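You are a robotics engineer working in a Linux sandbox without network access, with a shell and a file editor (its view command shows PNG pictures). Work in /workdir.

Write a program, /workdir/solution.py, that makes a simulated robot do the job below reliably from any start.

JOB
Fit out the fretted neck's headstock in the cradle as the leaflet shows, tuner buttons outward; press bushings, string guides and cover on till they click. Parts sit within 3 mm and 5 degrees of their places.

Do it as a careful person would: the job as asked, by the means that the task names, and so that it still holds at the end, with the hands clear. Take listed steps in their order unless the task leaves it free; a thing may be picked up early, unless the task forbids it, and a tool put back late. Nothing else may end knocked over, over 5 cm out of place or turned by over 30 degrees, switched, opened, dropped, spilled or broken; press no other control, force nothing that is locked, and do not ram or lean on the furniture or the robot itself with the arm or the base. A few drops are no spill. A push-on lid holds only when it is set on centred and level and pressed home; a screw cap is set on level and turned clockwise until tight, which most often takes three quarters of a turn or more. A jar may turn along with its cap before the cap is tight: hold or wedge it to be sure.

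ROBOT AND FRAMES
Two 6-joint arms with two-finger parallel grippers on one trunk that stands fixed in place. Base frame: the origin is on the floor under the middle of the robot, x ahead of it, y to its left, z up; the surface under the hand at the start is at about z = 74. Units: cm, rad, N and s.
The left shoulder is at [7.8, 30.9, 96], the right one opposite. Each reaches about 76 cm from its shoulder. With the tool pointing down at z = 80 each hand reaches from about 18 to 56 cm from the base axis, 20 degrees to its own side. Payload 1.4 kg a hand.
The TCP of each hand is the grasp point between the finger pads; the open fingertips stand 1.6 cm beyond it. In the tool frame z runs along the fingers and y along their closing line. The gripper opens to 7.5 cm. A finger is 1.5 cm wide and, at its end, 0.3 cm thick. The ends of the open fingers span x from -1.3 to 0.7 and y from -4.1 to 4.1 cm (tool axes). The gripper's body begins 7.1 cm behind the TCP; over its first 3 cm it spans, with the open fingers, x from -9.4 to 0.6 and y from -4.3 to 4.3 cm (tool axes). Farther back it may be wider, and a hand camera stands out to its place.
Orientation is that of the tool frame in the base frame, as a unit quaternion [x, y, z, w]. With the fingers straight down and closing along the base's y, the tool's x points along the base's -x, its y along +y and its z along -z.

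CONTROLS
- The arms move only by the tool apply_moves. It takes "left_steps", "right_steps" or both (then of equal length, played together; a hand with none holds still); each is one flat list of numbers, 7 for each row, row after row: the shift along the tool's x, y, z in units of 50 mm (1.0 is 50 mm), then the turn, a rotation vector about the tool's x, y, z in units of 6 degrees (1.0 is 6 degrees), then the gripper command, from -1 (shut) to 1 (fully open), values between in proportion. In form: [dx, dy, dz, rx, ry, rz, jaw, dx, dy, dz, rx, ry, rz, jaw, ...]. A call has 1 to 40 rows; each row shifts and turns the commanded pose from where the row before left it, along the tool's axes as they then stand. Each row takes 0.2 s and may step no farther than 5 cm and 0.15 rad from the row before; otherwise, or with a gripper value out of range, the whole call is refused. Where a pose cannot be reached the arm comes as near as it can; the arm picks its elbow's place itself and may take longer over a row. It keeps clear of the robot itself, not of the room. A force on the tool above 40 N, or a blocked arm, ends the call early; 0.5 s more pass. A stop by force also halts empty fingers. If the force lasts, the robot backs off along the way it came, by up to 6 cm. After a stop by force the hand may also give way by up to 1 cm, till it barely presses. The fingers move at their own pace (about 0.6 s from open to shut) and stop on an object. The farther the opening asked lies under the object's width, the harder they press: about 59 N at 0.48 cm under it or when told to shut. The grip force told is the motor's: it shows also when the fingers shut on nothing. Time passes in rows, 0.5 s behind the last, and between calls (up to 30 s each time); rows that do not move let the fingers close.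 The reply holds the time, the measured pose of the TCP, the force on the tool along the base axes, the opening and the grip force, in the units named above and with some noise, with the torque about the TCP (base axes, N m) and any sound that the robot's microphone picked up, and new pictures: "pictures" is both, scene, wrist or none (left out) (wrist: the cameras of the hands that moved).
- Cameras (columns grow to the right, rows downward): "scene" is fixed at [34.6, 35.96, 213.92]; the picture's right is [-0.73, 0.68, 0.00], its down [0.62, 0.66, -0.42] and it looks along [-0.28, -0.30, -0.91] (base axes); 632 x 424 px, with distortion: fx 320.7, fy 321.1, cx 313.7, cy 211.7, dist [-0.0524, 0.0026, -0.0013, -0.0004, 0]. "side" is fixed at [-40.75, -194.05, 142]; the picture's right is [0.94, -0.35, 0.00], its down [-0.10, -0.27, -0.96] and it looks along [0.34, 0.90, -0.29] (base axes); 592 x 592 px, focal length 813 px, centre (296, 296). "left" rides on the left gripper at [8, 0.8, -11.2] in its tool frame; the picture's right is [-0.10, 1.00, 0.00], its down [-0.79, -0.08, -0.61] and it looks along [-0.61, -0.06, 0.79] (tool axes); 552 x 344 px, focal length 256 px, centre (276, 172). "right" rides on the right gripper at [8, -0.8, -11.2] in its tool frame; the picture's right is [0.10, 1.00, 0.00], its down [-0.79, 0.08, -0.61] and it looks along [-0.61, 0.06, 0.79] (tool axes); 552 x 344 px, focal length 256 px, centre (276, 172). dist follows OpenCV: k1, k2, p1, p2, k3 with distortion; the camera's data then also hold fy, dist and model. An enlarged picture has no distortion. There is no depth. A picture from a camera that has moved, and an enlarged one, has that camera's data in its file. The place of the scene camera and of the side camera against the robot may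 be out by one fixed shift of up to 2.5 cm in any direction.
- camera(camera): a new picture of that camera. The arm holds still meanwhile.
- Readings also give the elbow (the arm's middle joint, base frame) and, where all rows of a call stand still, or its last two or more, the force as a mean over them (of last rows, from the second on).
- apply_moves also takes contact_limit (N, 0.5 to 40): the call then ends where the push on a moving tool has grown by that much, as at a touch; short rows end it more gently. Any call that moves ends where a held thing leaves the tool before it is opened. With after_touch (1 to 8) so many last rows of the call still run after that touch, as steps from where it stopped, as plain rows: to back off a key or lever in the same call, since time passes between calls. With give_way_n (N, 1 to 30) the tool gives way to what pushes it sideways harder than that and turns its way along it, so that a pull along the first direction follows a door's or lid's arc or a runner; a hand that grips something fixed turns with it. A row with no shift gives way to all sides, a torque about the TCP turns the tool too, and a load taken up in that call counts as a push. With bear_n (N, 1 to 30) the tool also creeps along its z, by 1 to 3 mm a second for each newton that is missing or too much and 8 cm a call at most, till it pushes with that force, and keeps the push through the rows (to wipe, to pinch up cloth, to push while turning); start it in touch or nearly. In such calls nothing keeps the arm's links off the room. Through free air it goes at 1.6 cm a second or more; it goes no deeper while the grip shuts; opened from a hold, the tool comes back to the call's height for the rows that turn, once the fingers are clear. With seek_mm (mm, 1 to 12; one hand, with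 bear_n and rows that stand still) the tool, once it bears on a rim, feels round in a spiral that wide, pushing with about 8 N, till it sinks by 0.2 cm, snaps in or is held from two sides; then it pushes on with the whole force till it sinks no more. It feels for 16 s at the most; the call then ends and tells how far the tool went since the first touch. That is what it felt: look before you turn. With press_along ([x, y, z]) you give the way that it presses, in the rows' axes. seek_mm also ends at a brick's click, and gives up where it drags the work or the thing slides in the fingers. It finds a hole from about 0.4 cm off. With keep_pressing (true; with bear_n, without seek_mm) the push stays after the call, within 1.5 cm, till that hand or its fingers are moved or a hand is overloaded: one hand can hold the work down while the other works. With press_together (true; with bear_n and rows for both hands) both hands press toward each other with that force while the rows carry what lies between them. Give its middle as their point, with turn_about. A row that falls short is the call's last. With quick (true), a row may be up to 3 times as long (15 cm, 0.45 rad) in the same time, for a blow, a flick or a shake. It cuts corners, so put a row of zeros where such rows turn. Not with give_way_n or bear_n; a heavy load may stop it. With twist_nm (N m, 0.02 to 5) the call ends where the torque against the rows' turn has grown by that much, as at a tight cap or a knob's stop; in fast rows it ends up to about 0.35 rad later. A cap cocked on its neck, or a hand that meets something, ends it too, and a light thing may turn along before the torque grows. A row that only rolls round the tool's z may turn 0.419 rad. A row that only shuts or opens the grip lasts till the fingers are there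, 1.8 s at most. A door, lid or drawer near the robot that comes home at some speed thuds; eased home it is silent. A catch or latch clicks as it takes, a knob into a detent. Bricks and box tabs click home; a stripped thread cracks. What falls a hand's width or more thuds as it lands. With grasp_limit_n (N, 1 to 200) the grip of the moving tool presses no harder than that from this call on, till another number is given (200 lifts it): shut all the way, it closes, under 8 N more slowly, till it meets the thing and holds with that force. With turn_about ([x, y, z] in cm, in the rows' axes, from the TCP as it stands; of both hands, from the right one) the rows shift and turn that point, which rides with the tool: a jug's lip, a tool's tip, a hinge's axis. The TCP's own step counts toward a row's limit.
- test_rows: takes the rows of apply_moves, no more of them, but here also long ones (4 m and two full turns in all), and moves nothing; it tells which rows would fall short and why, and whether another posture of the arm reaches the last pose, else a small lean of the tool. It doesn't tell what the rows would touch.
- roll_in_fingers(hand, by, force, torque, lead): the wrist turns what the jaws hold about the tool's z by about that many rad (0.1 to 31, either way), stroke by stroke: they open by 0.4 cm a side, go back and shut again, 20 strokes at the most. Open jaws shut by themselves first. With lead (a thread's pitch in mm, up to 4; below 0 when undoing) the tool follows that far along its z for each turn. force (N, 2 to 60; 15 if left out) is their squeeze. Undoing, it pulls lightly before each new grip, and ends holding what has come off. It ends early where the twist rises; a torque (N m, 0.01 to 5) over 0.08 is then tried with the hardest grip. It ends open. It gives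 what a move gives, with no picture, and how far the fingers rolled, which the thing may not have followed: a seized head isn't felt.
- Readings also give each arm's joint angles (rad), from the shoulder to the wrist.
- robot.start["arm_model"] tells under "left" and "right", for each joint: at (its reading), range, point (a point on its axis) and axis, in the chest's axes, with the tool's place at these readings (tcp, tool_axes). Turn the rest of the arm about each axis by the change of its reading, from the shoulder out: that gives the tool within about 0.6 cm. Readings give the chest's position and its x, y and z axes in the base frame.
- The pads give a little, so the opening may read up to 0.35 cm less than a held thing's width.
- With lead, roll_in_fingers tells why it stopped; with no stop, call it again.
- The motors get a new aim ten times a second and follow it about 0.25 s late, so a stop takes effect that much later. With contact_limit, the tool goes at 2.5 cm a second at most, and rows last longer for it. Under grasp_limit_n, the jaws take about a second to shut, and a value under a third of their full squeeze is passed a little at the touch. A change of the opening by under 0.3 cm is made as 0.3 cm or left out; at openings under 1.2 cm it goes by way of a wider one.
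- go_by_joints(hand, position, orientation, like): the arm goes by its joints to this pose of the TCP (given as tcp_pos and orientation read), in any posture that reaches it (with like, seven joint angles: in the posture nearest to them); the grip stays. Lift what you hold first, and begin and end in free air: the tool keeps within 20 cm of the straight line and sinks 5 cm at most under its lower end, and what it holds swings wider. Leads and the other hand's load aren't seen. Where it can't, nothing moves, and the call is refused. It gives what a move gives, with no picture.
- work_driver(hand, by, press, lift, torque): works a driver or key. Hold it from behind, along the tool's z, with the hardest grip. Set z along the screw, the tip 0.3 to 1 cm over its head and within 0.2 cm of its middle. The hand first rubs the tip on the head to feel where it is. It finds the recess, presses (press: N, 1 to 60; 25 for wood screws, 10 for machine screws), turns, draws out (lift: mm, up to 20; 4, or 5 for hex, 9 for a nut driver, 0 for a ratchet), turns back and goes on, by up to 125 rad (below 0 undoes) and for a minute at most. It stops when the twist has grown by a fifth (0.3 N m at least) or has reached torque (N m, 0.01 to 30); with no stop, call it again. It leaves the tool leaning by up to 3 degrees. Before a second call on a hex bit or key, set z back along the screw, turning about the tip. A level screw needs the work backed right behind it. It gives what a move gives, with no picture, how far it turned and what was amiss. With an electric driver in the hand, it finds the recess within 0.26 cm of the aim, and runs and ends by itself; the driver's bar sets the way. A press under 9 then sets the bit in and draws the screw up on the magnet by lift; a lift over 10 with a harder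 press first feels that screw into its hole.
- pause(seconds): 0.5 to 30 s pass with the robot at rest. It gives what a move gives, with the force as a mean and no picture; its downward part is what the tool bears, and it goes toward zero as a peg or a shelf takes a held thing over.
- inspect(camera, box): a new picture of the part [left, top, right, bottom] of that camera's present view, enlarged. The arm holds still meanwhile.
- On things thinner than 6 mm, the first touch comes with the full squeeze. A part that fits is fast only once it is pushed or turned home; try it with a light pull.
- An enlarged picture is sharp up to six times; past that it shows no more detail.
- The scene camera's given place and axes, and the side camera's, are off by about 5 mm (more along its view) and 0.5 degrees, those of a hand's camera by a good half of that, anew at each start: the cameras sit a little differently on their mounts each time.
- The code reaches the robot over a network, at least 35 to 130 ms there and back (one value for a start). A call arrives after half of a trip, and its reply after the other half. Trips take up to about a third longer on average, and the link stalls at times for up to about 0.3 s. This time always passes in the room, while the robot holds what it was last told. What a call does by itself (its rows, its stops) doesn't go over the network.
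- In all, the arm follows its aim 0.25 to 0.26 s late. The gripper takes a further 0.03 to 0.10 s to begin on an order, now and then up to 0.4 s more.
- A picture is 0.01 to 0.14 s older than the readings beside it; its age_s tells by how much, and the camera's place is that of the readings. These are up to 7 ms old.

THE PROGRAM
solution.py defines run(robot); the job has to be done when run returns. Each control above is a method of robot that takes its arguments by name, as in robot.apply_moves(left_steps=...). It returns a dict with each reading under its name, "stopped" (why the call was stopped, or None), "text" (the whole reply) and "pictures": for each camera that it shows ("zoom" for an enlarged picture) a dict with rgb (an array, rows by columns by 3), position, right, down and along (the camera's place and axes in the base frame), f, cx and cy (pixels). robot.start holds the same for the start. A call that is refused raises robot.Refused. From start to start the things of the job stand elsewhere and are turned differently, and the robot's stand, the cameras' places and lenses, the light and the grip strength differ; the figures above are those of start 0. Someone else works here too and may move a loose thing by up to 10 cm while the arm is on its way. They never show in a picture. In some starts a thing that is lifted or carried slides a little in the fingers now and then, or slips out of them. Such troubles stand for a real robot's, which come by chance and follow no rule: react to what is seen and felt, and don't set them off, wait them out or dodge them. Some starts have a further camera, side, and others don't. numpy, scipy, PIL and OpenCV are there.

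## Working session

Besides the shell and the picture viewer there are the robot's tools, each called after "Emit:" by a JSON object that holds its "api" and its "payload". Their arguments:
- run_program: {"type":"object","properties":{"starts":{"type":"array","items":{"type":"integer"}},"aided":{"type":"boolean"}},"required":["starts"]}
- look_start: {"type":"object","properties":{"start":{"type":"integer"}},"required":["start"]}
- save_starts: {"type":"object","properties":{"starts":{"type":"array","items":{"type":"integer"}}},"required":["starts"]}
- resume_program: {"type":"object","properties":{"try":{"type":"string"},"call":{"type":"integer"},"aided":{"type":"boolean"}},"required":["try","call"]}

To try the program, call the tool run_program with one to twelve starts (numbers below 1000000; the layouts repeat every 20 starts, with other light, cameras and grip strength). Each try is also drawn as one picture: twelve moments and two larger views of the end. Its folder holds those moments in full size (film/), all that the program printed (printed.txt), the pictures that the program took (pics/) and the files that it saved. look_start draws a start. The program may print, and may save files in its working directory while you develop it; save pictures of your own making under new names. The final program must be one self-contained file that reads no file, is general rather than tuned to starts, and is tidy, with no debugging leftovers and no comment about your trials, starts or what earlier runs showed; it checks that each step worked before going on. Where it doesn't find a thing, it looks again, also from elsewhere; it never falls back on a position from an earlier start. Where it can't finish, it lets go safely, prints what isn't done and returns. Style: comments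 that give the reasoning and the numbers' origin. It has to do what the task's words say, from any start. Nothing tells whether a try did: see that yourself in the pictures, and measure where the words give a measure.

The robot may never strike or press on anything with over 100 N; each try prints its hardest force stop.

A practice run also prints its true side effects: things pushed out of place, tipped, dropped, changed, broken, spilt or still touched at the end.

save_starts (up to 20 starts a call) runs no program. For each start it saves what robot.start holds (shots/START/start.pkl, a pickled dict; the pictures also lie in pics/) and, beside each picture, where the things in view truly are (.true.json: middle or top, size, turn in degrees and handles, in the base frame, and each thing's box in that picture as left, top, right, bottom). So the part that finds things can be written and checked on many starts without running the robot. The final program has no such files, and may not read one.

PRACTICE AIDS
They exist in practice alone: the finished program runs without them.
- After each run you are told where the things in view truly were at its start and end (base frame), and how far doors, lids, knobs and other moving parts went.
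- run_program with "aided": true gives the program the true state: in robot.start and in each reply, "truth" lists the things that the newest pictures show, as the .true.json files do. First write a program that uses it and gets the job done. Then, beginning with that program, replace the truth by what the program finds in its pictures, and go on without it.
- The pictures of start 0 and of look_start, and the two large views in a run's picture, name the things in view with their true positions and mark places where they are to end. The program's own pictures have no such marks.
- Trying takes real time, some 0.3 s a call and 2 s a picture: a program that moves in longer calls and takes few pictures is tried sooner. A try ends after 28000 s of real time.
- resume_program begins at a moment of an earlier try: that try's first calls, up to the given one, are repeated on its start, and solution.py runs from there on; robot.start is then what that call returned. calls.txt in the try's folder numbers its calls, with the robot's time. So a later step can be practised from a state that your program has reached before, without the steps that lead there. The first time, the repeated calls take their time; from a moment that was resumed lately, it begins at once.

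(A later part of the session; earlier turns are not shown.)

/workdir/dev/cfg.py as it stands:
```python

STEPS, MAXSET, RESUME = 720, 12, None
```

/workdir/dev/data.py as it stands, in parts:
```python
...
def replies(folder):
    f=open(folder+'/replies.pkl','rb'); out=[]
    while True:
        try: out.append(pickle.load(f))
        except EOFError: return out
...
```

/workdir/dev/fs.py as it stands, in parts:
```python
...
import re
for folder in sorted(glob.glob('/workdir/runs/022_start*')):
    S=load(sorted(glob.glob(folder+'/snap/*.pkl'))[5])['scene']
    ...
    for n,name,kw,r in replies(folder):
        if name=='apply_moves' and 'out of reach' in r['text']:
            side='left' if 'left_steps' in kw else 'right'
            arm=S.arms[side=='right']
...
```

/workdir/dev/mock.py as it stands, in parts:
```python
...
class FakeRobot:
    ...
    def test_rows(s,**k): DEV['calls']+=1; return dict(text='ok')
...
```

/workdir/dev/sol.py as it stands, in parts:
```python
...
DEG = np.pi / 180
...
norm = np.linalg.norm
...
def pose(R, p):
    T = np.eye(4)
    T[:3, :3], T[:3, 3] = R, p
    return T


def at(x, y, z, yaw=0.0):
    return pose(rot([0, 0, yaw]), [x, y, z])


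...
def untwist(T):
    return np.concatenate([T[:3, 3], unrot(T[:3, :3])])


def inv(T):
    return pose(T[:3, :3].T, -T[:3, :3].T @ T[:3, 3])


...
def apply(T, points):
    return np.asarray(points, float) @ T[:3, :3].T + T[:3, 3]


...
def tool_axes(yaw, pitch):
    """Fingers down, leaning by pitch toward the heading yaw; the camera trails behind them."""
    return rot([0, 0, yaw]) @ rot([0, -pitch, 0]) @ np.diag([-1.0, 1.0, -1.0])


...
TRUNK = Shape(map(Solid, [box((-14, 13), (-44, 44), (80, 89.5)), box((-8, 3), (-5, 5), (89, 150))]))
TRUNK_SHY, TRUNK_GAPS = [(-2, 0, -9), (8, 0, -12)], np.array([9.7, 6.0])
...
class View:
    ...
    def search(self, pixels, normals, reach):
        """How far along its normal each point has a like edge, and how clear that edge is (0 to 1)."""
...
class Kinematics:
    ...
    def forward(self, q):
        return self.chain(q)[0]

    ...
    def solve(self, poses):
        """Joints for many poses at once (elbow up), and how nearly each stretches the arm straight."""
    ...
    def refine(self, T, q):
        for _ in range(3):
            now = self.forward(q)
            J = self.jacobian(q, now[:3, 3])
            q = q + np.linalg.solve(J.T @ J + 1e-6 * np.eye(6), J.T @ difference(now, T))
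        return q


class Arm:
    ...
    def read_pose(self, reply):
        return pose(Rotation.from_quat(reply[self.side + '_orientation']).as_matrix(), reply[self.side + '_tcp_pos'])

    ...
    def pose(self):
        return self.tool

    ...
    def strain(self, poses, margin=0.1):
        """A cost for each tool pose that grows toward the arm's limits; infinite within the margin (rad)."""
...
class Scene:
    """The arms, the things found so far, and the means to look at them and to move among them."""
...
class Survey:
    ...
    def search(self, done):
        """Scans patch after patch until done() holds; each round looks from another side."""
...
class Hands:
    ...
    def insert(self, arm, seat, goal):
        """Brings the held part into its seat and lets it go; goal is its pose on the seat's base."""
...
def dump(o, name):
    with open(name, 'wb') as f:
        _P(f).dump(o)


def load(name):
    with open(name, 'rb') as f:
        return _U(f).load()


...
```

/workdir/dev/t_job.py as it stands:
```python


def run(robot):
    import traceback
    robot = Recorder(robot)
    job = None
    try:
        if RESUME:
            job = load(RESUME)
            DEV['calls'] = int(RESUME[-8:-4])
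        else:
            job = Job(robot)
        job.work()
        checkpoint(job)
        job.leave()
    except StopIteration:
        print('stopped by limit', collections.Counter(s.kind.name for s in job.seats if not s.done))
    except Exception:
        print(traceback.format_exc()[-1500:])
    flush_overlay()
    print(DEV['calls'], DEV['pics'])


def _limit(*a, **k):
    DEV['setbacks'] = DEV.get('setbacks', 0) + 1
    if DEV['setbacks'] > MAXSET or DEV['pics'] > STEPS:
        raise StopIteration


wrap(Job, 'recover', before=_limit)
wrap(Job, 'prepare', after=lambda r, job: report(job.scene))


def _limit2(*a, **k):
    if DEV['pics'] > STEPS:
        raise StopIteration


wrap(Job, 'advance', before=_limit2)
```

```bash
cd /workdir && cat build.sh mk.sh; cat > dev/t_probe.py <<'EOF'


def run(robot):
    import pickle
    S = Scene(robot)
    out = []
    rng = np.random.default_rng(1)
    while len(out) < 420:
        arm = S.arms[len(out) % 2]
        sg = np.sign(arm.foot[1])
        R = tool_axes(rng.uniform(-180, 180) * DEG, rng.uniform(-45, 45) * DEG)
        p = np.array([30, sg * rng.uniform(-18, 42), rng.choice([75, 76, 78, 80, 83, 87, 92])])
        T = pose(R, p)
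        shy = apply(T, TRUNK_SHY)
        T[0, 3] += 13 + 4 - (shy[:, 0] - TRUNK_GAPS).min()
        poses = [at(-0.3 * i, 0, 0) @ T for i in range(22)]
        if not np.isfinite(arm.strain(np.array(poses), 0.03)).all():
            continue
        qs = [arm.kin.refine(P, q) for P, q in zip(poses, arm.kin.solve(np.array(poses))[0])]
        high = at(3, 0, 8) @ T
        if not np.isfinite(arm.strain(high, 0.03)):
            high = T
        rows = []
        cmd = arm.command
        lead = [arm.kin.forward(q) for q in np.linspace(arm.aim, arm.kin.solve(high[None])[0][0], 9)[1:]] + poses
        for P in lead:
            x = untwist(inv(cmd) @ P)
            rows += [*(x[:3] / 5), *(x[3:] / (6 * DEG)), 0.0]
            cmd = P
        try:
            text = robot.test_rows(**{arm.side + '_steps': rows})['text']
        except robot.Refused as e:
            text = 'REFUSED ' + str(e)
        out.append((arm.side, lead, qs, text))
        if len(out) < 4:
            print(text[:600])
    pickle.dump(out, open('probe.pkl', 'wb'))
EOF
./build.sh dev/t_probe.py
```

```text
#!/bin/bash
# build.sh [extra files]: concatenates src/*.py (+ extras) into solution.py
cd /workdir && cat src/[0-9]*.py "$@" > solution.py && python3 dev/lint.py solution.py && python3 -c "import solution" && cp solution.py dev/sol.py && echo built
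#!/bin/bash
# mk.sh STEPS MAXSETBACKS [checkpoint]: development build
cd /workdir; R=None; [ -n "$3" ] && R="'/workdir/$3'"
echo -e "\nSTEPS, MAXSET, RESUME = $1, $2, $R" > dev/cfg.py
./build.sh dev/cfg.py dev/hooks.py dev/hooks2.py dev/t_job.py
built
```

Emit:
{"api": "run_program", "payload": {"starts": [100], "aided": true}}

```text
start 100: the program ran to its end; ended at 51 s after 420 calls; force stops 0; side effects: none; picture: runs/023_start100/film.png
truly, at the start (base frame, cm): fretted neck middle [33.9, -36.1, 75.3], turned -88.0 degrees; machine head middle [33.2, 12.6, 75.9], turned 84.0 degrees; machine head middle [23.9, -0.7, 75.9], turned -11.0 degrees; machine head middle [28.1, 2.1, 75.9], turned 6.0 degrees; machine head middle [28.9, 7.5, 75.9], turned 118.0 degrees; machine head middle [38.9, 12.7, 75.9], turned 175.0 degrees; machine head middle [37.0, 7.5, 75.9], turned -92.0 degrees; slotted bone nut middle [27.6, 16.6, 74.6], turned -170.0 degrees; tuner bushing middle [53.2, 13.9, 76.0], turned 82.0 degrees; tuner bushing middle [33.0, 18.6, 74.6], turned -13.0 degrees; tuner bushing middle [30.5, 26.6, 74.6], turned 153.0 degrees; tuner bushing middle [47.9, 18.3, 76.0], turned -47.0 degrees; tuner bushing middle [35.8, -0.4, 74.6], turned -67.0 degrees; tuner bushing middle [38.4, 23.0, 74.6], turned 98.0 degrees; string guide middle [24.0, -15.7, 74.6], turned 45.0 degrees; string guide middle [50.2, 10.1, 74.5], turned -145.0 degrees
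truly, at the end (base frame, cm): fretted neck middle [33.9, -36.1, 75.3], turned -88.0 degrees; machine head middle [33.2, 12.6, 75.9], turned 84.0 degrees; machine head middle [23.9, -0.7, 75.9], turned -11.0 degrees; machine head middle [28.1, 2.1, 75.9], turned 6.0 degrees; machine head middle [28.9, 7.5, 75.9], turned 118.0 degrees; machine head middle [38.9, 12.7, 75.9], turned 175.0 degrees; machine head middle [37.0, 7.5, 75.9], turned -92.0 degrees; slotted bone nut middle [27.6, 16.6, 74.6], turned -170.0 degrees; tuner bushing middle [53.2, 13.9, 76.0], turned 82.0 degrees; tuner bushing middle [33.0, 18.6, 74.6], turned -13.0 degrees; tuner bushing middle [30.5, 26.6, 74.6], turned 153.0 degrees; tuner bushing middle [47.9, 18.3, 76.0], turned -47.0 degrees; tuner bushing middle [35.8, -0.4, 74.6], turned -67.0 degrees; tuner bushing middle [38.4, 23.0, 74.6], turned 98.0 degrees; string guide middle [24.0, -15.7, 74.6], turned 45.0 degrees; string guide middle [50.2, 10.1, 74.5], turned -145.0 degrees
left hand would fall short: row 7, 8, 9, 10, 11, 12, 13, 14, 15, 16, 17, 18, 19, 20, 21, 22, 23, 24, 25, 26, 27, 28, 29, 30 (row 7: the arm would meet the other arm; short by 2.3 cm and 0.035 rad; no clear posture reaches the last pose from here; it does with the tool turned by [-0.122, -0.192, -0.122] rad about the base axes)
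every row is in reach
every row is in reach
```

```bash
cd /workdir/dev && cat > pr.py <<'EOF'
import pickle,re,numpy as np,sys
sys.path.insert(0,'/workdir/dev')
from data import *
from scipy.optimize import least_squares
np.set_printoptions(precision=2, suppress=True, linewidth=200)
D=pickle.load(open('/workdir/runs/023_start100/probe.pkl','rb'))
lim=[];free=[]
for side,lead,qs,text in D:
    if 'every row' in text: free.append((side,lead[-1],qs[-1])); continue
    m=re.search(r'\(row (\d+): ([^;]*); short by ([\d.]+)',text)
    if not m: print(text[:200]); continue
    k=int(m.group(1))
    if 'body' not in m.group(2) : continue
    if k<=9:
        continue
    lim.append((side,lead[k-1],qs[k-9],float(m.group(3))))
print(len(lim),len(free))
pickle.dump((lim,free),open('/tmp/lim.pkl','wb'))
for side,T,q,sh in sorted(lim,key=lambda e:e[1][2,3])[::3]:
    shy=apply(T,TRUNK_SHY)
    d=[min((norm(s-np.clip(s,so.corners.min(0),so.corners.max(0)))) for so in TRUNK.solids) for s in shy]
    print(side[0],T[:3,3],'x',T[:3,0],'z',T[:3,2],'body',shy[0],'cam',shy[1],np.array(d)-TRUNK_GAPS,sh)
EOF
python3 pr.py
```

```text
218 144
r [ 26.09 -18.78  75.  ] x [-0.65 -0.64 -0.42] z [ 0.3   0.29 -0.91] body [ 24.68 -20.16  84.01] cam [ 17.3  -27.4   82.52] [ 1.98 -1.7 ] 0.5
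r [ 22.69 -34.19  75.  ] x [-0.62 -0.78 -0.1 ] z [ 0.06  0.08 -1.  ] body [ 23.38 -33.33  84.15] cam [ 17.   -41.34  86.16] [ 0.68 -2.  ] 0.4
l [26.01 13.92 75.  ] x [0.49 0.82 0.29] z [ 0.15  0.25 -0.96] body [23.7  10.01 83.02] cam [28.12 17.48 88.82] [1.   9.12] 0.4
r [15.36  3.32 75.  ] x [-0.7   0.29  0.65] z [-0.6   0.25 -0.76] body [22.2   0.52 80.51] cam [17.    2.65 89.31] [-0.5 -2. ] 0.5
r [24.68 -4.59 75.  ] x [-0.85  0.53 -0.03] z [ 0.03 -0.02 -1.  ] body [26.13 -5.51 84.06] cam [17.6  -0.13 86.75] [ 3.43 -1.4 ] 0.4
r [22.2  16.94 75.  ] x [-0.   -0.9  -0.43] z [ 0.    0.43 -0.9 ] body [22.2  14.9  83.99] cam [22.19  4.58 82.43] [-0.5   3.19] 0.6
l [24.16 16.59 75.  ] x [ 0.28  0.95 -0.15] z [-0.04 -0.15 -0.99] body [24.   16.03 84.2 ] cam [26.91 25.96 85.62] [1.3  7.91] 0.5
r [ 27.74 -32.03  75.  ] x [-0.98 -0.15 -0.14] z [ 0.14  0.02 -0.99] body [ 28.41 -31.93  84.19] cam [ 18.2  -33.48  85.72] [ 5.71 -0.8 ] 0.3
l [27.64 17.21 75.  ] x [-0.85 -0.48 -0.19] z [ 0.17  0.1  -0.98] body [27.84 17.31 84.22] cam [18.8  12.18 85.23] [ 5.14 -0.2 ] 0.3
l [22.48 37.84 75.  ] x [-0.19 -0.96 -0.21] z [ 0.04  0.2  -0.98] body [22.5  37.94 84.22] cam [20.5  27.73 85.09] [-0.2  1.5] 0.4
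l [30.11 35.53 75.  ] x [-0.91 -0.07 -0.41] z [ 0.41  0.03 -0.91] body [28.22 35.39 84.02] cam [17.9  34.62 82.62] [ 5.52 -1.1 ] 0.6
r [23.42  9.68 75.  ] x [ 0.74 -0.41 -0.53] z [-0.46  0.26 -0.85] body [26.1   8.19 83.7 ] cam [34.91  3.31 80.96] [ 3.4  15.91] 0.4
l [19.29 16.95 75.  ] x [-0.68  0.66  0.33] z [-0.23  0.23 -0.94] body [22.75 13.56 82.84] cam [16.7  19.47 88.96] [ 0.05 -2.3 ] 0.6
r [ 28.02 -32.18  75.  ] x [-0.8   0.53 -0.28] z [ 0.24 -0.16 -0.96] body [ 27.5  -31.84  84.2 ] cam [ 18.8  -26.08  84.26] [ 4.8 -0.2] 0.4
l [19.72 23.48 76.  ] x [-0.68  0.68  0.28] z [-0.2   0.2  -0.96] body [22.88 20.32 84.06] cam [16.7  26.49 89.78] [ 0.18 -2.29] 0.3
r [ 29.78 -12.62  76.  ] x [ 0.82 -0.25  0.52] z [ 0.49 -0.15 -0.86] body [ 23.7  -10.73  82.67] cam [ 30.4  -12.81  90.41] [ 1.   11.42] 0.5
l [19.63 20.98 76.  ] x [-0.46  0.65  0.61] z [-0.35  0.5  -0.79] body [23.7  15.2  81.92] cam [20.19 20.19 90.39] [1.   1.24] 0.4
r [23.99 15.32 76.  ] x [-0.4  -0.67 -0.62] z [ 0.32  0.53 -0.78] body [21.94 11.86 84.3 ] cam [17.    3.51 80.45] [-0.76 -2.  ] 0.4
r [ 22.53 -33.28  76.  ] x [-0.21  0.91 -0.37] z [ 0.08 -0.36 -0.93] body [ 22.2  -31.84  85.1 ] cam [ 19.9  -21.7   84.18] [-0.5  0.9] 0.6
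r [29.64  0.8  76.  ] x [-0.85 -0.32 -0.41] z [ 0.38  0.14 -0.91] body [27.9   0.15 85.03] cam [18.2  -3.48 83.67] [ 5.2 -0.8] 0.3
r [ 29.63 -21.23  76.  ] x [-0.82 -0.33 -0.46] z [ 0.43  0.17 -0.89] body [ 27.43 -22.11  84.91] cam [ 17.9  -25.91  82.98] [ 4.73 -1.1 ] 0.5
l [22.12 21.17 76.  ] x [-0.57  0.81 -0.12] z [ 0.07 -0.1  -0.99] body [22.63 20.44 85.18] cam [16.7  28.85 86.94] [-0.07 -2.3 ] 0.4
r [ 28.35 -29.18  76.  ] x [-0.91 -0.32 -0.28] z [ 0.27  0.09 -0.96] body [ 27.76 -29.39  85.2 ] cam [ 17.9  -32.83  85.25] [ 5.06 -1.1 ] 0.5
r [22.73  3.27 76.  ] x [ 0.16 -0.73 -0.67] z [-0.14  0.65 -0.75] body [23.7  -1.14 84.04] cam [ 25.73 -10.37  79.61] [1.   6.74] 0.4
l [25.67  3.46 76.  ] x [-0.83  0.54 -0.18] z [ 0.15 -0.1  -0.98] body [26.    3.25 85.21] cam [17.3   8.9  86.41] [ 3.3 -1.7] 0.6
l [25.59  9.32 76.  ] x [0.35 0.87 0.35] z [ 0.13  0.33 -0.94] body [23.7   4.65 83.72] cam [26.81 12.35 90.05] [1.   7.82] 0.6
r [ 30.48 -24.18  76.  ] x [-0.63  0.35 -0.69] z [ 0.61 -0.34 -0.72] body [ 26.29 -21.82  83.86] cam [ 18.2  -17.27  79.07] [ 3.59 -0.72] 0.4
l [22.19 14.86 76.  ] x [-0.07  0.96  0.27] z [-0.02  0.27 -0.96] body [22.5  10.49 84.11] cam [21.89 19.27 89.73] [-0.2   2.89] 0.4
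l [23.3  10.19 76.  ] x [-0.25  0.78 -0.58] z [ 0.18 -0.55 -0.82] body [22.2  13.56 84.51] cam [19.14 22.98 81.21] [-0.5   0.14] 0.3
l [21.86 12.96 78.  ] x [ 0.39  0.63 -0.67] z [-0.36 -0.57 -0.74] body [24.3  16.84 86.  ] cam [29.31 24.81 81.49] [ 1.6  10.31] 0.6
l [20.55  4.89 78.  ] x [-0.62 -0.76  0.19] z [-0.12 -0.14 -0.98] body [22.84  7.71 86.47] cam [17.    0.52 91.28] [ 0.14 -1.62] 0.4
l [22.03 30.38 78.  ] x [-0.02 -0.83  0.55] z [-0.01 -0.55 -0.83] body [22.2  37.02 84.39] cam [22.03 30.35 92.42] [-0.5   3.49] 0.6
r [19.17 15.9  78.  ] x [-0.68  0.61  0.4 ] z [-0.3   0.27 -0.92] body [23.24 12.27 85.44] cam [17.3  17.56 92.2 ] [ 0.54 -0.92] 0.4
r [ 30.12 -29.25  78.  ] x [-0.9  -0.1  -0.42] z [ 0.42  0.04 -0.91] body [ 28.18 -29.45  87.01] cam [ 17.9  -30.55  85.55] [ 5.48 -1.1 ] 0.5
r [ 31.74 -24.02  78.  ] x [-0.7   0.14 -0.7 ] z [ 0.69 -0.14 -0.71] body [ 26.96 -23.07  85.83] cam [ 17.9  -21.25  80.97] [ 4.26 -1.1 ] 0.5
r [ 20.32 -10.08  78.  ] x [-0.5  -0.76  0.42] z [-0.23 -0.35 -0.91] body [23.38 -5.4  85.33] cam [ 19.1  -11.94  92.25] [0.68 0.69] 0.4
l [25.15 22.45 78.  ] x [-0.63  0.69 -0.34] z [ 0.23 -0.25 -0.94] body [24.32 23.35 87.14] cam [17.3  31.05 86.51] [ 1.62 -1.7 ] 0.3
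r [ 25.43 -17.99  78.  ] x [-0.67  0.68 -0.29] z [ 0.2  -0.21 -0.96] body [ 24.94 -17.49  87.19] cam [ 17.6  -10.06  87.15] [ 2.24 -1.4 ] 0.3
r [ 20.01 -21.17  78.  ] x [-0.58 -0.74  0.34] z [-0.21 -0.27 -0.94] body [ 23.1  -17.28  85.76] cam [ 17.9  -23.83  92.02] [ 0.4  -0.49] 0.4
r [22.14 -1.36 78.  ] x [-0.39 -0.92  0.01] z [-0.01 -0.01 -1.  ] body [22.96  0.61 86.97] cam [19.1  -8.57 90.12] [0.26 0.13] 0.3
r [ 24.06 -38.22  78.  ] x [0.32 0.95 0.01] z [ 0.    0.01 -1.  ] body [ 23.4  -40.17  86.99] cam [ 26.59 -30.72  90.05] [0.7 7.6] 0.6
r [30.91 14.88 78.  ] x [-0.74  0.25 -0.62] z [ 0.59 -0.2  -0.78] body [27.07 16.19 86.28] cam [17.9  19.31 82.38] [ 4.37 -1.1 ] 0.3
l [22.35 18.03 78.  ] x [ 0.03  0.8  -0.6 ] z [-0.02 -0.6  -0.8 ] body [22.5  21.81 86.41] cam [22.89 31.61 82.82] [-0.2   3.89] 0.4
r [ 26.95 -31.53  80.  ] x [ 0.38 -0.67  0.63] z [ 0.31 -0.55 -0.77] body [ 23.4  -25.2   85.69] cam [ 26.25 -30.29  94.35] [0.7  8.11] 0.4
l [19.34  5.96 80.  ] x [-0.67 -0.63  0.38] z [-0.28 -0.26 -0.92] body [23.19  9.59 87.55] cam [17.3   4.04 94.15] [0.49 0.33] 0.6
r [22.9   1.73 80.  ] x [-0.15 -0.87 -0.46] z [ 0.08  0.45 -0.89] body [22.5  -0.62 88.91] cam [ 20.78 -10.73  86.96] [-0.2   1.78] 0.3
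l [25.62 32.97 80.  ] x [ 0.32 -0.86  0.4 ] z [ 0.14 -0.38 -0.91] body [23.7  38.1  87.42] cam [26.48 30.67 94.21] [1.   8.28] 0.5
l [22.75 24.34 80.  ] x [-0.14 -0.91 -0.4 ] z [ 0.06  0.39 -0.92] body [22.5  22.64 89.06] cam [20.96 12.39 87.86] [-0.2   1.96] 0.3
l [22.5  41.99 80.  ] x [-0.38 -0.87 -0.33] z [ 0.13  0.3  -0.95] body [22.08 41.04 89.16] cam [17.9  31.48 88.74] [-0.62 -1.1 ] 0.5
r [ 26.01 -28.12  80.  ] x [0.32 0.67 0.66] z [ 0.29  0.6  -0.75] body [ 22.8  -34.87  85.39] cam [ 25.15 -29.92  94.28] [0.1  7.06] 0.4
r [ 22.21 -34.94  80.  ] x [-0.   -0.94 -0.35] z [ 0.    0.35 -0.94] body [ 22.2  -36.25  89.13] cam [ 22.15 -46.66  88.41] [-0.5   3.53] 0.5
r [ 22.21 -16.83  80.  ] x [-0.42  0.89 -0.19] z [ 0.08 -0.17 -0.98] body [ 22.31 -17.04  89.22] cam [17.9  -7.63 90.23] [-0.39 -1.05] 0.4
r [22.62 17.57 80.  ] x [-0.16 -0.94 -0.29] z [ 0.05  0.29 -0.96] body [22.5  16.88 89.19] cam [20.71  6.59 89.16] [-0.2   1.71] 0.5
r [28.26 -0.3  80.  ] x [ 0.58 -0.6   0.55] z [ 0.38 -0.39 -0.84] body [23.7   4.46 86.45] cam [28.36 -0.41 94.42] [ 1.   10.13] 0.6
r [ 20.72 -16.    80.  ] x [-0.55 -0.79  0.27] z [-0.16 -0.22 -0.96] body [ 23.21 -12.4   88.11] cam [ 18.2  -19.64  93.73] [0.51 0.7 ] 0.4
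l [28.66 13.29 80.  ] x [0.6  0.43 0.68] z [ 0.55  0.39 -0.74] body [22.5   8.9  85.28] cam [26.85 12.   94.25] [-0.2   8.64] 0.3
r [ 31.89 -19.17  80.  ] x [-0.72  0.08 -0.69] z [ 0.69 -0.08 -0.72] body [ 27.13 -18.61  87.88] cam [ 17.9  -17.54  83.12] [ 4.43 -1.1 ] 0.4
r [ 17.54 -11.61  83.  ] x [-0.73 -0.02  0.69] z [-0.69 -0.02 -0.73] body [ 25.19 -11.43  88.15] cam [ 20.   -11.56  97.21] [2.49 4.41] 0.3
r [29.01 -6.36 83.  ] x [-0.54  0.48 -0.69] z [ 0.52 -0.46 -0.72] body [25.43 -3.17 90.87] cam [18.5   3.02 86.11] [ 2.8 -0.5] 0.5
r [ 28.22 -33.7   83.  ] x [ 0.56 -0.64  0.53] z [ 0.35 -0.4  -0.85] body [ 24.   -28.83  89.59] cam [ 28.53 -34.06  97.41] [ 1.3  11.43] 0.4
r [22.97 -9.01 83.  ] x [ 0.31 -0.94  0.15] z [ 0.05 -0.15 -0.99] body [21.9  -5.82 91.58] cam [ 24.9  -14.74  96.09] [-0.56  7.6 ] 0.6
r [28.8  -0.97 83.  ] x [ 0.85 -0.24  0.46] z [ 0.44 -0.13 -0.89] body [23.1   0.64 90.06] cam [30.31 -1.4  97.34] [ 0.42 13.  ] 0.4
l [20.79 37.53 83.  ] x [ 0.19 -0.73 -0.66] z [-0.17  0.64 -0.75] body [21.9  33.27 91.1 ] cam [24.3  24.07 86.79] [-0.66  5.3 ] 0.4
l [25.9  32.51 83.  ] x [-0.46 -0.61 -0.64] z [ 0.39  0.51 -0.77] body [23.35 29.11 91.18] cam [17.6  21.44 87.06] [ 0.79 -1.4 ] 0.6
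l [29.03 22.07 83.  ] x [0.59 0.46 0.66] z [ 0.53  0.4  -0.75] body [23.1  17.53 88.41] cam [27.47 20.88 97.29] [ 0.4  10.43] 0.3
r [ 22.51 -11.92  83.  ] x [-0.19 -0.71 -0.68] z [ 0.18  0.65 -0.74] body [ 21.3  -16.39  90.97] cam [ 18.85 -25.45  86.4 ] [-1.27 -0.15] 0.5
l [22.13 37.61 83.  ] x [ 0.32 -0.95 -0.04] z [-0.01  0.04 -1.  ] body [21.6  39.17 92.07] cam [24.85 29.6  94.68] [-0.72  6.93] 0.3
r [ 19.65 -32.99  83.  ] x [-0.61  0.72  0.33] z [-0.21  0.25 -0.95] body [ 22.75 -36.68  90.86] cam [ 17.3  -30.18  96.95] [0.14 2.6 ] 0.6
r [ 20.17 -31.47  87.  ] x [-0.1   0.94  0.33] z [-0.04  0.33 -0.94] body [ 20.7  -36.33  94.81] cam [ 19.79 -27.96 100.98] [-0.34  7.34] 0.4
r [ 17.37 -13.5   87.  ] x [-0.83 -0.09  0.55] z [-0.55 -0.06 -0.83] body [ 23.95 -12.76  93.41] cam [ 17.3  -13.51 101.42] [1.93 6.67] 0.3
r [25.56 -4.06 87.  ] x [ 0.28 -0.74  0.61] z [ 0.21 -0.57 -0.79] body [23.1   2.56 92.93] cam [ 25.23  -3.17 101.39] [ 0.97 11.06] 0.3
r [20.18  7.38 87.  ] x [ 0.26 -0.92 -0.3 ] z [-0.08  0.29 -0.95] body [20.4   6.6  96.18] cam [23.25 -3.44 96.03] [0.27 6.15] 0.5
l [19.05 38.77 87.  ] x [-0.77  0.47  0.43] z [-0.37  0.23 -0.9 ] body [23.89 35.79 94.26] cam [ 17.3   39.85 101.27] [2.18 6.54] 0.5
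```

```bash
cd /workdir/dev && cat > pr2.py <<'EOF'
import pickle,numpy as np
from data import *
from scipy.optimize import least_squares
np.set_printoptions(precision=2, suppress=True, linewidth=200)
lim,free=pickle.load(open('/tmp/lim.pkl','rb'))
Ts=np.array([at(sh,0,0)@T for _,T,_,sh in lim]); Fs=np.array([T for _,T,_ in free])
def dist(x,Ts):
    top=x[0]; S=x[1:].reshape(-1,3)
    p=Ts[:,None,:3,0]*S[:,0,None]+Ts[:,None,:3,2]*S[:,1,None]+Ts[:,None,:3,3]
    d=norm(p-np.clip(p,[-14,-44,80],[13,44,top]),axis=2)
    return d-S[:,2]
def res(x): return np.r_[dist(x,Ts).min(1),np.minimum(dist(x,Fs).min(1)+0.4,0)]
rng=np.random.default_rng(0)
for K in (2,3,4):
    best=None
    for t in range(25):
        x=np.r_[89.5,np.array([(-4,-9,9),(8,-12,5),(-3,-14,8),(-1,-2,5)])[:K].ravel()+rng.normal(size=3*K)*1.5]
        r=least_squares(res,x,loss='soft_l1',f_scale=0.3)
        if best is None or r.cost<best.cost: best=r
    e=res(best.x); print(K,best.x,'rms',e[:len(Ts)].std(),'pct',np.percentile(e[:len(Ts)],[0,5,50,95,100]),'free',e[len(Ts):].min(), np.bincount(dist(best.x,Ts).argmin(1)))
EOF
python3 pr2.py
```

```text
2 [ 84.03  -3.84  -5.15  10.69   9.2  -11.89   4.6 ] rms 0.6954871099557844 pct [-3.51 -0.93  0.02  1.03  2.17] free -0.8242392118785616 [165  53]
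3 [ 83.77  -3.82  -4.66  10.62   9.02 -11.75   4.82  -6.09  -7.56   8.33] rms 0.6873893298831746 pct [-3.67 -0.93  0.02  1.15  1.99] free -0.8886303105744314 [153  54  11]
4 [ 84.42  -2.41  -6.2   10.11   9.24 -12.08   4.47  -4.99  -6.3   10.12  -2.16  -0.64   8.17] rms 0.5601695434540571 pct [-3.02 -0.99  0.    0.74  1.11] free -1.1457788387480812 [62 53 77 26]
```

```bash
cd /workdir/dev && cat > pr3.py <<'EOF'
import pickle,numpy as np
from data import *
from scipy.optimize import least_squares
np.set_printoptions(precision=2, suppress=True, linewidth=200)
lim,free=pickle.load(open('/tmp/lim.pkl','rb'))
Ts=np.array([at(sh,0,0)@T for _,T,_,sh in lim]); Fs=np.array([T for _,T,_ in free])
ys=Ts[:,1,3]
def dist(x,Ts):
    top=x[0]; S=x[1:].reshape(-1,4)
    S=np.vstack([S,S*[1,-1,1,1]])
    p=np.einsum('nij,kj->nki',Ts[:,:3,:3],S[:,:3])+Ts[:,None,:3,3]
    d=norm(p-np.clip(p,[-14,-44,80],[13,44,top]),axis=2)
    return d-S[:,3]
def res(x): return np.r_[dist(x,Ts).min(1),np.minimum(dist(x,Fs).min(1)+0.4,0)]
rng=np.random.default_rng(0)
for K in (2,3,4,5):
    best=None
    for t in range(25):
        x=np.r_[89.5,np.array([(-6,3,-8,5),(8,1,-12,5),(0,3,-9,5),(-3,1,-14,8),(-1,1,-2,5)])[:K].ravel()+rng.normal(size=4*K)*1.5]
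        r=least_squares(res,x,loss='soft_l1',f_scale=0.3)
        if best is None or r.cost<best.cost: best=r
    e=res(best.x); print(K,best.x[0],best.x[1:].reshape(-1,4).tolist() and best.x[1:].reshape(-1,4),'rms',e[:len(Ts)].std(),'pct',np.percentile(e[:len(Ts)],[0,5,50,95,100]),'free',e[len(Ts):].min(), np.bincount(dist(best.x,Ts).argmin(1)%K))
EOF
python3 pr3.py
```

```text
2 84.92489836785963 [[ -3.69  -0.    -5.64  10.64]
 [  8.22   0.   -12.42   5.11]] rms 0.6945114844811897 pct [-3.29 -0.98  0.06  1.04  2.09] free -1.0564340652630837 [164  54]
3 84.80650320666182 [[ -8.82   5.37  -6.36   4.31]
 [  9.68   0.77 -12.56   3.72]
 [ -1.99   1.84  -3.63   8.17]] rms 0.45717112609284893 pct [-1.41 -0.71  0.02  0.75  1.86] free -0.7500258123545919 [66 54 98]
4 84.67084687246397 [[ -8.36   4.96  -6.07   4.87]
 [  9.64  -0.75 -12.48   3.79]
 [  0.29   4.21   1.52   3.55]
 [ -0.59  -4.61  -5.16   5.28]] rms 0.31699266163583206 pct [-1.02 -0.55 -0.    0.52  1.87] free -0.43101406341198023 [75 54 26 63]
5 84.86326675204126 [[ -8.41   5.03  -6.14   4.78]
 [  9.58  -0.   -12.44   3.87]
 [ 17.18  10.19 -12.57   0.03]
 [ -0.55   4.59  -5.26   5.29]
 [  0.32   4.19   1.48   3.53]] rms 0.26528299051721654 pct [-1.03 -0.33 -0.02  0.37  1.87] free -0.5053625631931754 [75 31 31 55 26]
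```

```bash
cd /workdir/dev && cat > fs2.py <<'EOF'
from data import *
np.set_printoptions(precision=1, suppress=True, linewidth=200)
import re
SH=np.array([(x,s*y,z) for x,y,z in ((-8.4,5,-6.1),(-0.6,4.6,-5.2),(0.3,4.2,1.5)) for s in (-1,1)]+[(9.6,0,-12.4)]); G=np.array([4.8,4.8,5.3,5.3,3.5,3.5,3.9])
def d(T):
    p=apply(T,SH); return norm(p-np.clip(p,[-14,-44,80],[13,44,84.8]),axis=1)-G
for folder in sorted(glob.glob('/workdir/runs/022_start*')):
    ok=[]
    for n,name,kw,r in replies(folder):
        if name=='apply_moves':
            side='left' if 'left_steps' in kw else 'right'
            T=pose(Rotation.from_quat(r[side+'_orientation']).as_matrix(),r[side+'_tcp_pos'])
            if "robot's body" in r['text']: print(folder[-3:],n,side,d(T),r[side+'_width'],re.search(r'short by [\d.]+',r['text']).group(0))
            else: ok.append((round(d(T).min(),1),int(d(T).argmin()),r[side+'_width']))
    print('   ok',sorted(ok)[:40:5])
EOF
python3 fs2.py
```

```text
Traceback (most recent call last):
  File "/workdir/dev/fs2.py", line 9, in <module>
    for n,name,kw,r in replies(folder):
                       ~~~~~~~^^^^^^^^
  File "/workdir/dev/data.py", line 8, in replies
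    try: out.append(pickle.load(f))
                    ^^^^^^
NameError: name 'pickle' is not defined. Did you forget to import 'pickle'?
```

```bash
cd /workdir && ./mk.sh 720 12 && cd dev && python3 fs2.py
```

```text
built
100 1139 left [-0.3  5.3  2.1  8.6  3.5  9.3 15.6] 2.16 short by 0.5
100 1146 left [-0.8  5.   2.1  8.6  3.6  9.4 15.5] 2.16 short by 1.4
100 1166 left [-0.4  5.3  2.2  8.7  3.6  9.5 15.7] 2.16 short by 0.6
100 1186 left [-0.2  5.4  2.2  8.7  3.6  9.4 15.7] 2.16 short by 0.4
100 1206 left [-0.3  5.3  2.2  8.7  3.6  9.4 15.7] 2.16 short by 0.7
100 1226 left [-0.4  5.2  2.1  8.6  3.5  9.3 15.6] 2.16 short by 0.6
100 1246 left [-0.3  5.2  2.1  8.6  3.4  9.3 15.6] 2.16 short by 0.7
100 1290 left [-0.3  5.2  2.   8.5  3.4  9.3 15.6] 2.16 short by 0.5
100 1310 left [-0.8  5.   2.   8.5  3.5  9.3 15.4] 2.16 short by 0.4
100 1330 left [-0.5  5.1  2.   8.6  3.5  9.3 15.5] 2.16 short by 0.7
100 1350 left [-0.4  5.2  2.1  8.6  3.5  9.3 15.6] 2.16 short by 0.4
   ok [(np.float64(-0.7), 0, 2.16), (np.float64(-0.5), 0, 2.16), (np.float64(-0.3), 0, 2.16), (np.float64(-0.3), 0, 2.16), (np.float64(-0.2), 0, 2.16), (np.float64(-0.2), 0, 2.16), (np.float64(-0.0), 0, 2.16), (np.float64(0.6), 3, 1.55)]
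   ok [(np.float64(5.0), 6, 0.43), (np.float64(5.2), 6, 2.48), (np.float64(5.3), 6, 2.48), (np.float64(6.1), 6, 0.43), (np.float64(7.6), 6, 1.33), (np.float64(7.6), 6, 2.46), (np.float64(7.7), 6, 2.46), (np.float64(10.7), 6, 2.51)]
   ok [(np.float64(3.6), 6, 2.45), (np.float64(3.8), 6, 2.45), (np.float64(4.0), 6, 1.36), (np.float64(5.3), 6, 1.65), (np.float64(5.4), 6, 1.65), (np.float64(5.8), 6, 1.65), (np.float64(7.6), 6, 1.57), (np.float64(7.7), 6, 1.57)]
103 353 right [11.1 17.9  6.  12.3 10.2 15.9  1.5] 1.56 short by 0.4
   ok [(np.float64(1.6), 6, 1.56), (np.float64(1.7), 6, 1.56), (np.float64(1.9), 6, 1.56), (np.float64(2.5), 6, 2.46), (np.float64(2.6), 6, 2.46), (np.float64(2.7), 6, 2.46), (np.float64(2.8), 6, 2.46), (np.float64(2.9), 6, 2.46)]
   ok [(np.float64(4.8), 6, 1.58), (np.float64(6.9), 6, 1.58), (np.float64(7.0), 6, 1.58), (np.float64(7.6), 6, 1.18), (np.float64(7.7), 6, 1.58), (np.float64(7.8), 6, 0.47), (np.float64(7.9), 6, 1.58), (np.float64(7.9), 6, 1.58)]
105 904 right [ 5.2 -0.7  9.4  3.3 10.9  5.3 17. ] 2.46 short by 0.5
105 1268 left [17.8 11.  12.3  6.  16.  10.4  1.4] 1.03 short by 0.3
   ok [(np.float64(-1.8), 1, 2.46), (np.float64(-1.6), 1, 2.46), (np.float64(-1.5), 1, 2.46), (np.float64(-0.0), 0, 2.24), (np.float64(0.1), 0, 2.22), (np.float64(0.1), 3, 1.54), (np.float64(0.2), 3, 0.44), (np.float64(0.2), 3, 1.54)]
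106 1351 left [14.   5.3  9.8  1.6 12.1  5.   1.9] 2.51 short by 0.5
   ok [(np.float64(1.4), 1, 2.87), (np.float64(1.6), 1, 2.87), (np.float64(1.6), 1, 2.87), (np.float64(1.7), 1, 2.87), (np.float64(1.7), 1, 2.87), (np.float64(1.8), 3, 2.51), (np.float64(1.9), 1, 1.55), (np.float64(2.0), 1, 2.87)]
107 400 right [ 5.  -0.6  8.2  1.6  8.8  2.9 15. ] 1.56 short by 0.7
107 425 right [ 4.8 -0.9  8.2  1.6  8.9  3.  14.9] 1.56 short by 0.4
   ok [(np.float64(-0.9), 1, 1.56), (np.float64(-0.4), 1, 1.56), (np.float64(-0.2), 1, 1.77), (np.float64(-0.2), 2, 1.8), (np.float64(-0.1), 2, 1.8), (np.float64(-0.1), 4, 2.52), (np.float64(0.3), 2, 2.52), (np.float64(0.3), 2, 2.52)]
   ok [(np.float64(1.6), 6, 1.55), (np.float64(1.8), 6, 1.55), (np.float64(2.3), 6, 0.43), (np.float64(2.4), 6, 0.43), (np.float64(2.8), 6, 0.43), (np.float64(4.7), 6, 0.43), (np.float64(5.8), 6, 2.48), (np.float64(6.3), 6, 2.48)]
   ok [(np.float64(1.1), 6, 1.05), (np.float64(1.1), 6, 2.16), (np.float64(1.2), 6, 2.16), (np.float64(1.3), 6, 2.16), (np.float64(1.4), 6, 2.16), (np.float64(1.6), 3, 2.16), (np.float64(1.7), 3, 2.16), (np.float64(1.8), 6, 1.05)]
   ok [(np.float64(3.0), 6, 2.55), (np.float64(3.1), 6, 2.55), (np.float64(3.5), 6, 2.55), (np.float64(5.3), 6, 1.56), (np.float64(6.9), 6, 1.33), (np.float64(6.9), 6, 2.11), (np.float64(7.0), 6, 1.56), (np.float64(7.1), 6, 1.56)]
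   ok [(np.float64(1.2), 6, 1.56), (np.float64(1.3), 6, 2.48), (np.float64(1.4), 6, 2.48), (np.float64(1.5), 6, 2.48), (np.float64(2.0), 6, 1.38), (np.float64(2.9), 6, 0.48), (np.float64(3.2), 6, 0.48), (np.float64(3.5), 6, 0.48)]
```

```bash
cd /workdir/dev && ls; cat mock.py; ls ../shots; ls ../runs | tr '\n' ' '
```

```text
arm0.py
ba.py
ba2.pkl
ba2.py
ba3.py
ba4.py
cfg.py
cmp.py
d7.py
data.py
det1.py
det2.py
det3.py
det4.py
f1.py
f2.py
f3.py
fs.py
fs2.py
fv.py
geo0.py
hooks.py
hooks2.py
kin.py
lay2.py
lg.sh
lint.py
mock.py
opt.py
ov1.py
play.py
pr.py
pr2.py
pr3.py
s1.py
sol.py
sub.py
t_fing.py
t_job.py
t_probe.py
t_roll.py
t_surv.py
trace.py
vis0.py
why.py
"""Flow test: perfect arms, no pictures."""
import sys; sys.path.insert(0,'/workdir'); sys.path.insert(0,'/workdir/dev')
from data import *
import sol, traceback
np.set_printoptions(precision=3, suppress=True, linewidth=170)
class Refused(Exception): pass
class FakeRobot:
    Refused=Refused
    def __init__(s,st): s.start=st; s.state={k:v for k,v in st.items() if k.startswith(('left_','right_'))}; s.rows=0
    def test_rows(s,**k): DEV['calls']+=1; return dict(text='ok')
    def apply_moves(s,pictures=None,**k):
        DEV['calls']+=1
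        for arm in s.scene.arms:
            rows=k.get(arm.side+'_steps')
            if rows is None: continue
            rows=np.reshape(rows,(-1,7)); s.rows+=len(rows)+2.5
            assert len(rows)<=40 and norm(rows[:,:3],axis=1).max()<=1 and norm(rows[:,3:6],axis=1).max()*6*DEG<=0.15 and abs(rows[:,6]).max()<=1
            T=arm.command; q=np.array(s.state[arm.side+'_joint angles'])[arm.kin.MOVING]; aim=arm.aim
            for r in rows:
                T=T@twist(np.r_[r[:3]*5,r[3:6]*6*DEG]); aim=arm.kin.refine(T,aim)
                a=aim-arm.bias(aim)
                q=np.clip(q,a-arm.FRICTION,a+arm.FRICTION)
            if s.block: q=s.block(arm,q)
            T=arm.kin.forward(q); full=np.zeros(7); full[arm.kin.MOVING]=q
            w=(rows[-1,6]+1)*3.75
            if w<0.05 and s.width: w=s.width
            s.state.update({arm.side+'_joint angles':full,arm.side+'_tcp_pos':T[:3,3],arm.side+'_orientation':Rotation.from_matrix(T[:3,:3]).as_quat(),arm.side+'_width':w})
        return dict(s.state,stopped=None,text='heard: snap' if s.block else '')
    block=None; width=0
def picture(self,arm,point,radius):
    DEV['pics']+=1; DEV['calls']+=1
    v=View(dict(rgb=np.zeros((344,552,3)),f=256,cx=276,cy=172)); v.arm=arm
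    X=apply(inv(arm.camera),point); u=v.project(X)
    if not v.inside(u): log('!!! point out of view',arm.side,u)
    return v
Scene.picture=picture
Scene.measure=lambda s,v,t: True
Scene.accept=None
def sound(s,seat,part,views):
    if not seat.part: return 0
    part.put(raised(seat.T,0.12*(seat.clicks and not seat.clicked)),np.eye(6)*1e-4,seat.base); return 0.7
Survey.sound=sound
Survey.follow_up=lambda *a:None
Survey.scan=lambda s,v: None
sol.Evidence=type('E',(),dict(__init__=lambda *a:None,identify=lambda *a:None))
_pick=Hands.pick
def pick(self,way):
    R.width=way.hold.width-0.2
    try: return _pick(self,way)
    finally: pass
Hands.pick=pick
_lg=Hands.let_go
def let_go(self,arm,base=None):
    R.width=0; return _lg(self,arm,base)
Hands.let_go=let_go
_bear=Arm.bear
def bear(self,*a):
    q0=self.q; R.block=lambda arm,q:q0
    _bear(self,*a); R.block=None
Arm.bear=bear
def setup(s):
    global R
    st=pickle.load(open('/workdir/shots/%d/start.pkl'%s,'rb')); R=FakeRobot(st); DEV['robot']=R
    J=Job(R); S=R.scene=J.scene
    for t in pickle.load(open('/workdir/runs/014_start%d/label.pkl'%s,'rb'))['truth']:
        k=KN[t['name']]; T=tpose(t)
        if T is None:
            rest=min(k.rests,key=lambda r:abs(np.arccos(r[2,2])/DEG-t['tilt'])); T=at(*t['centre'][:2],74.0 if t['centre'][2]<75.3 else 75.32,t['yaw']*DEG)@rest
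        th=Thing(S.belief,k,T,np.eye(6)*1e-4)
        if k is CRADLE: S.cradle=th
        elif k is NECK: S.neck=th
        elif k is BLOCK: S.block=th
        else: S.parts.append(th)
    J.survey.find_fixtures=J.survey.calibrate=lambda:None
    _s=J.survey.search
    J.survey.search=lambda done,points=None: bool(done())
    return J
if __name__=='__main__':
    for s in map(int,sys.argv[1:]):
        DEV.update(calls=0,pics=0,t0=time.process_time())
        J=setup(s); J.work(); J.leave()
        log('END',s,'robot time %.0f'%(R.rows*0.2))
0
1
10
11
12
13
14
15
16
17
18
19
2
3
4
5
6
7
8
9
002_start0 003_start0 004_start0 005_start0 006_start0 007_start0 008_start0 008_start3 009_start0 010_start0 010_start20 011_start0 012_start0 013_start0 013_start20 013_start40 013_start60 014_start0 014_start1 014_start15 014_start18 014_start2 014_start3 014_start4 014_start5 014_start6 014_start7 015_start0 015_start3 015_start4 015_start6 015_start7 016_start0 016_start3 016_start4 016_start6 017_start3 017_start5 018_start0 019_start0 019_start1 019_start15 019_start3 019_start5 019_start7 020_start1 020_start19 021_start10 021_start11 021_start12 021_start13 021_start14 021_start16 021_start8 021_start9 022_start100 022_start101 022_start102 022_start103 022_start104 022_start105 022_start106 022_start107 022_start113 022_start115 022_start117 022_start118 023_start100 
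```

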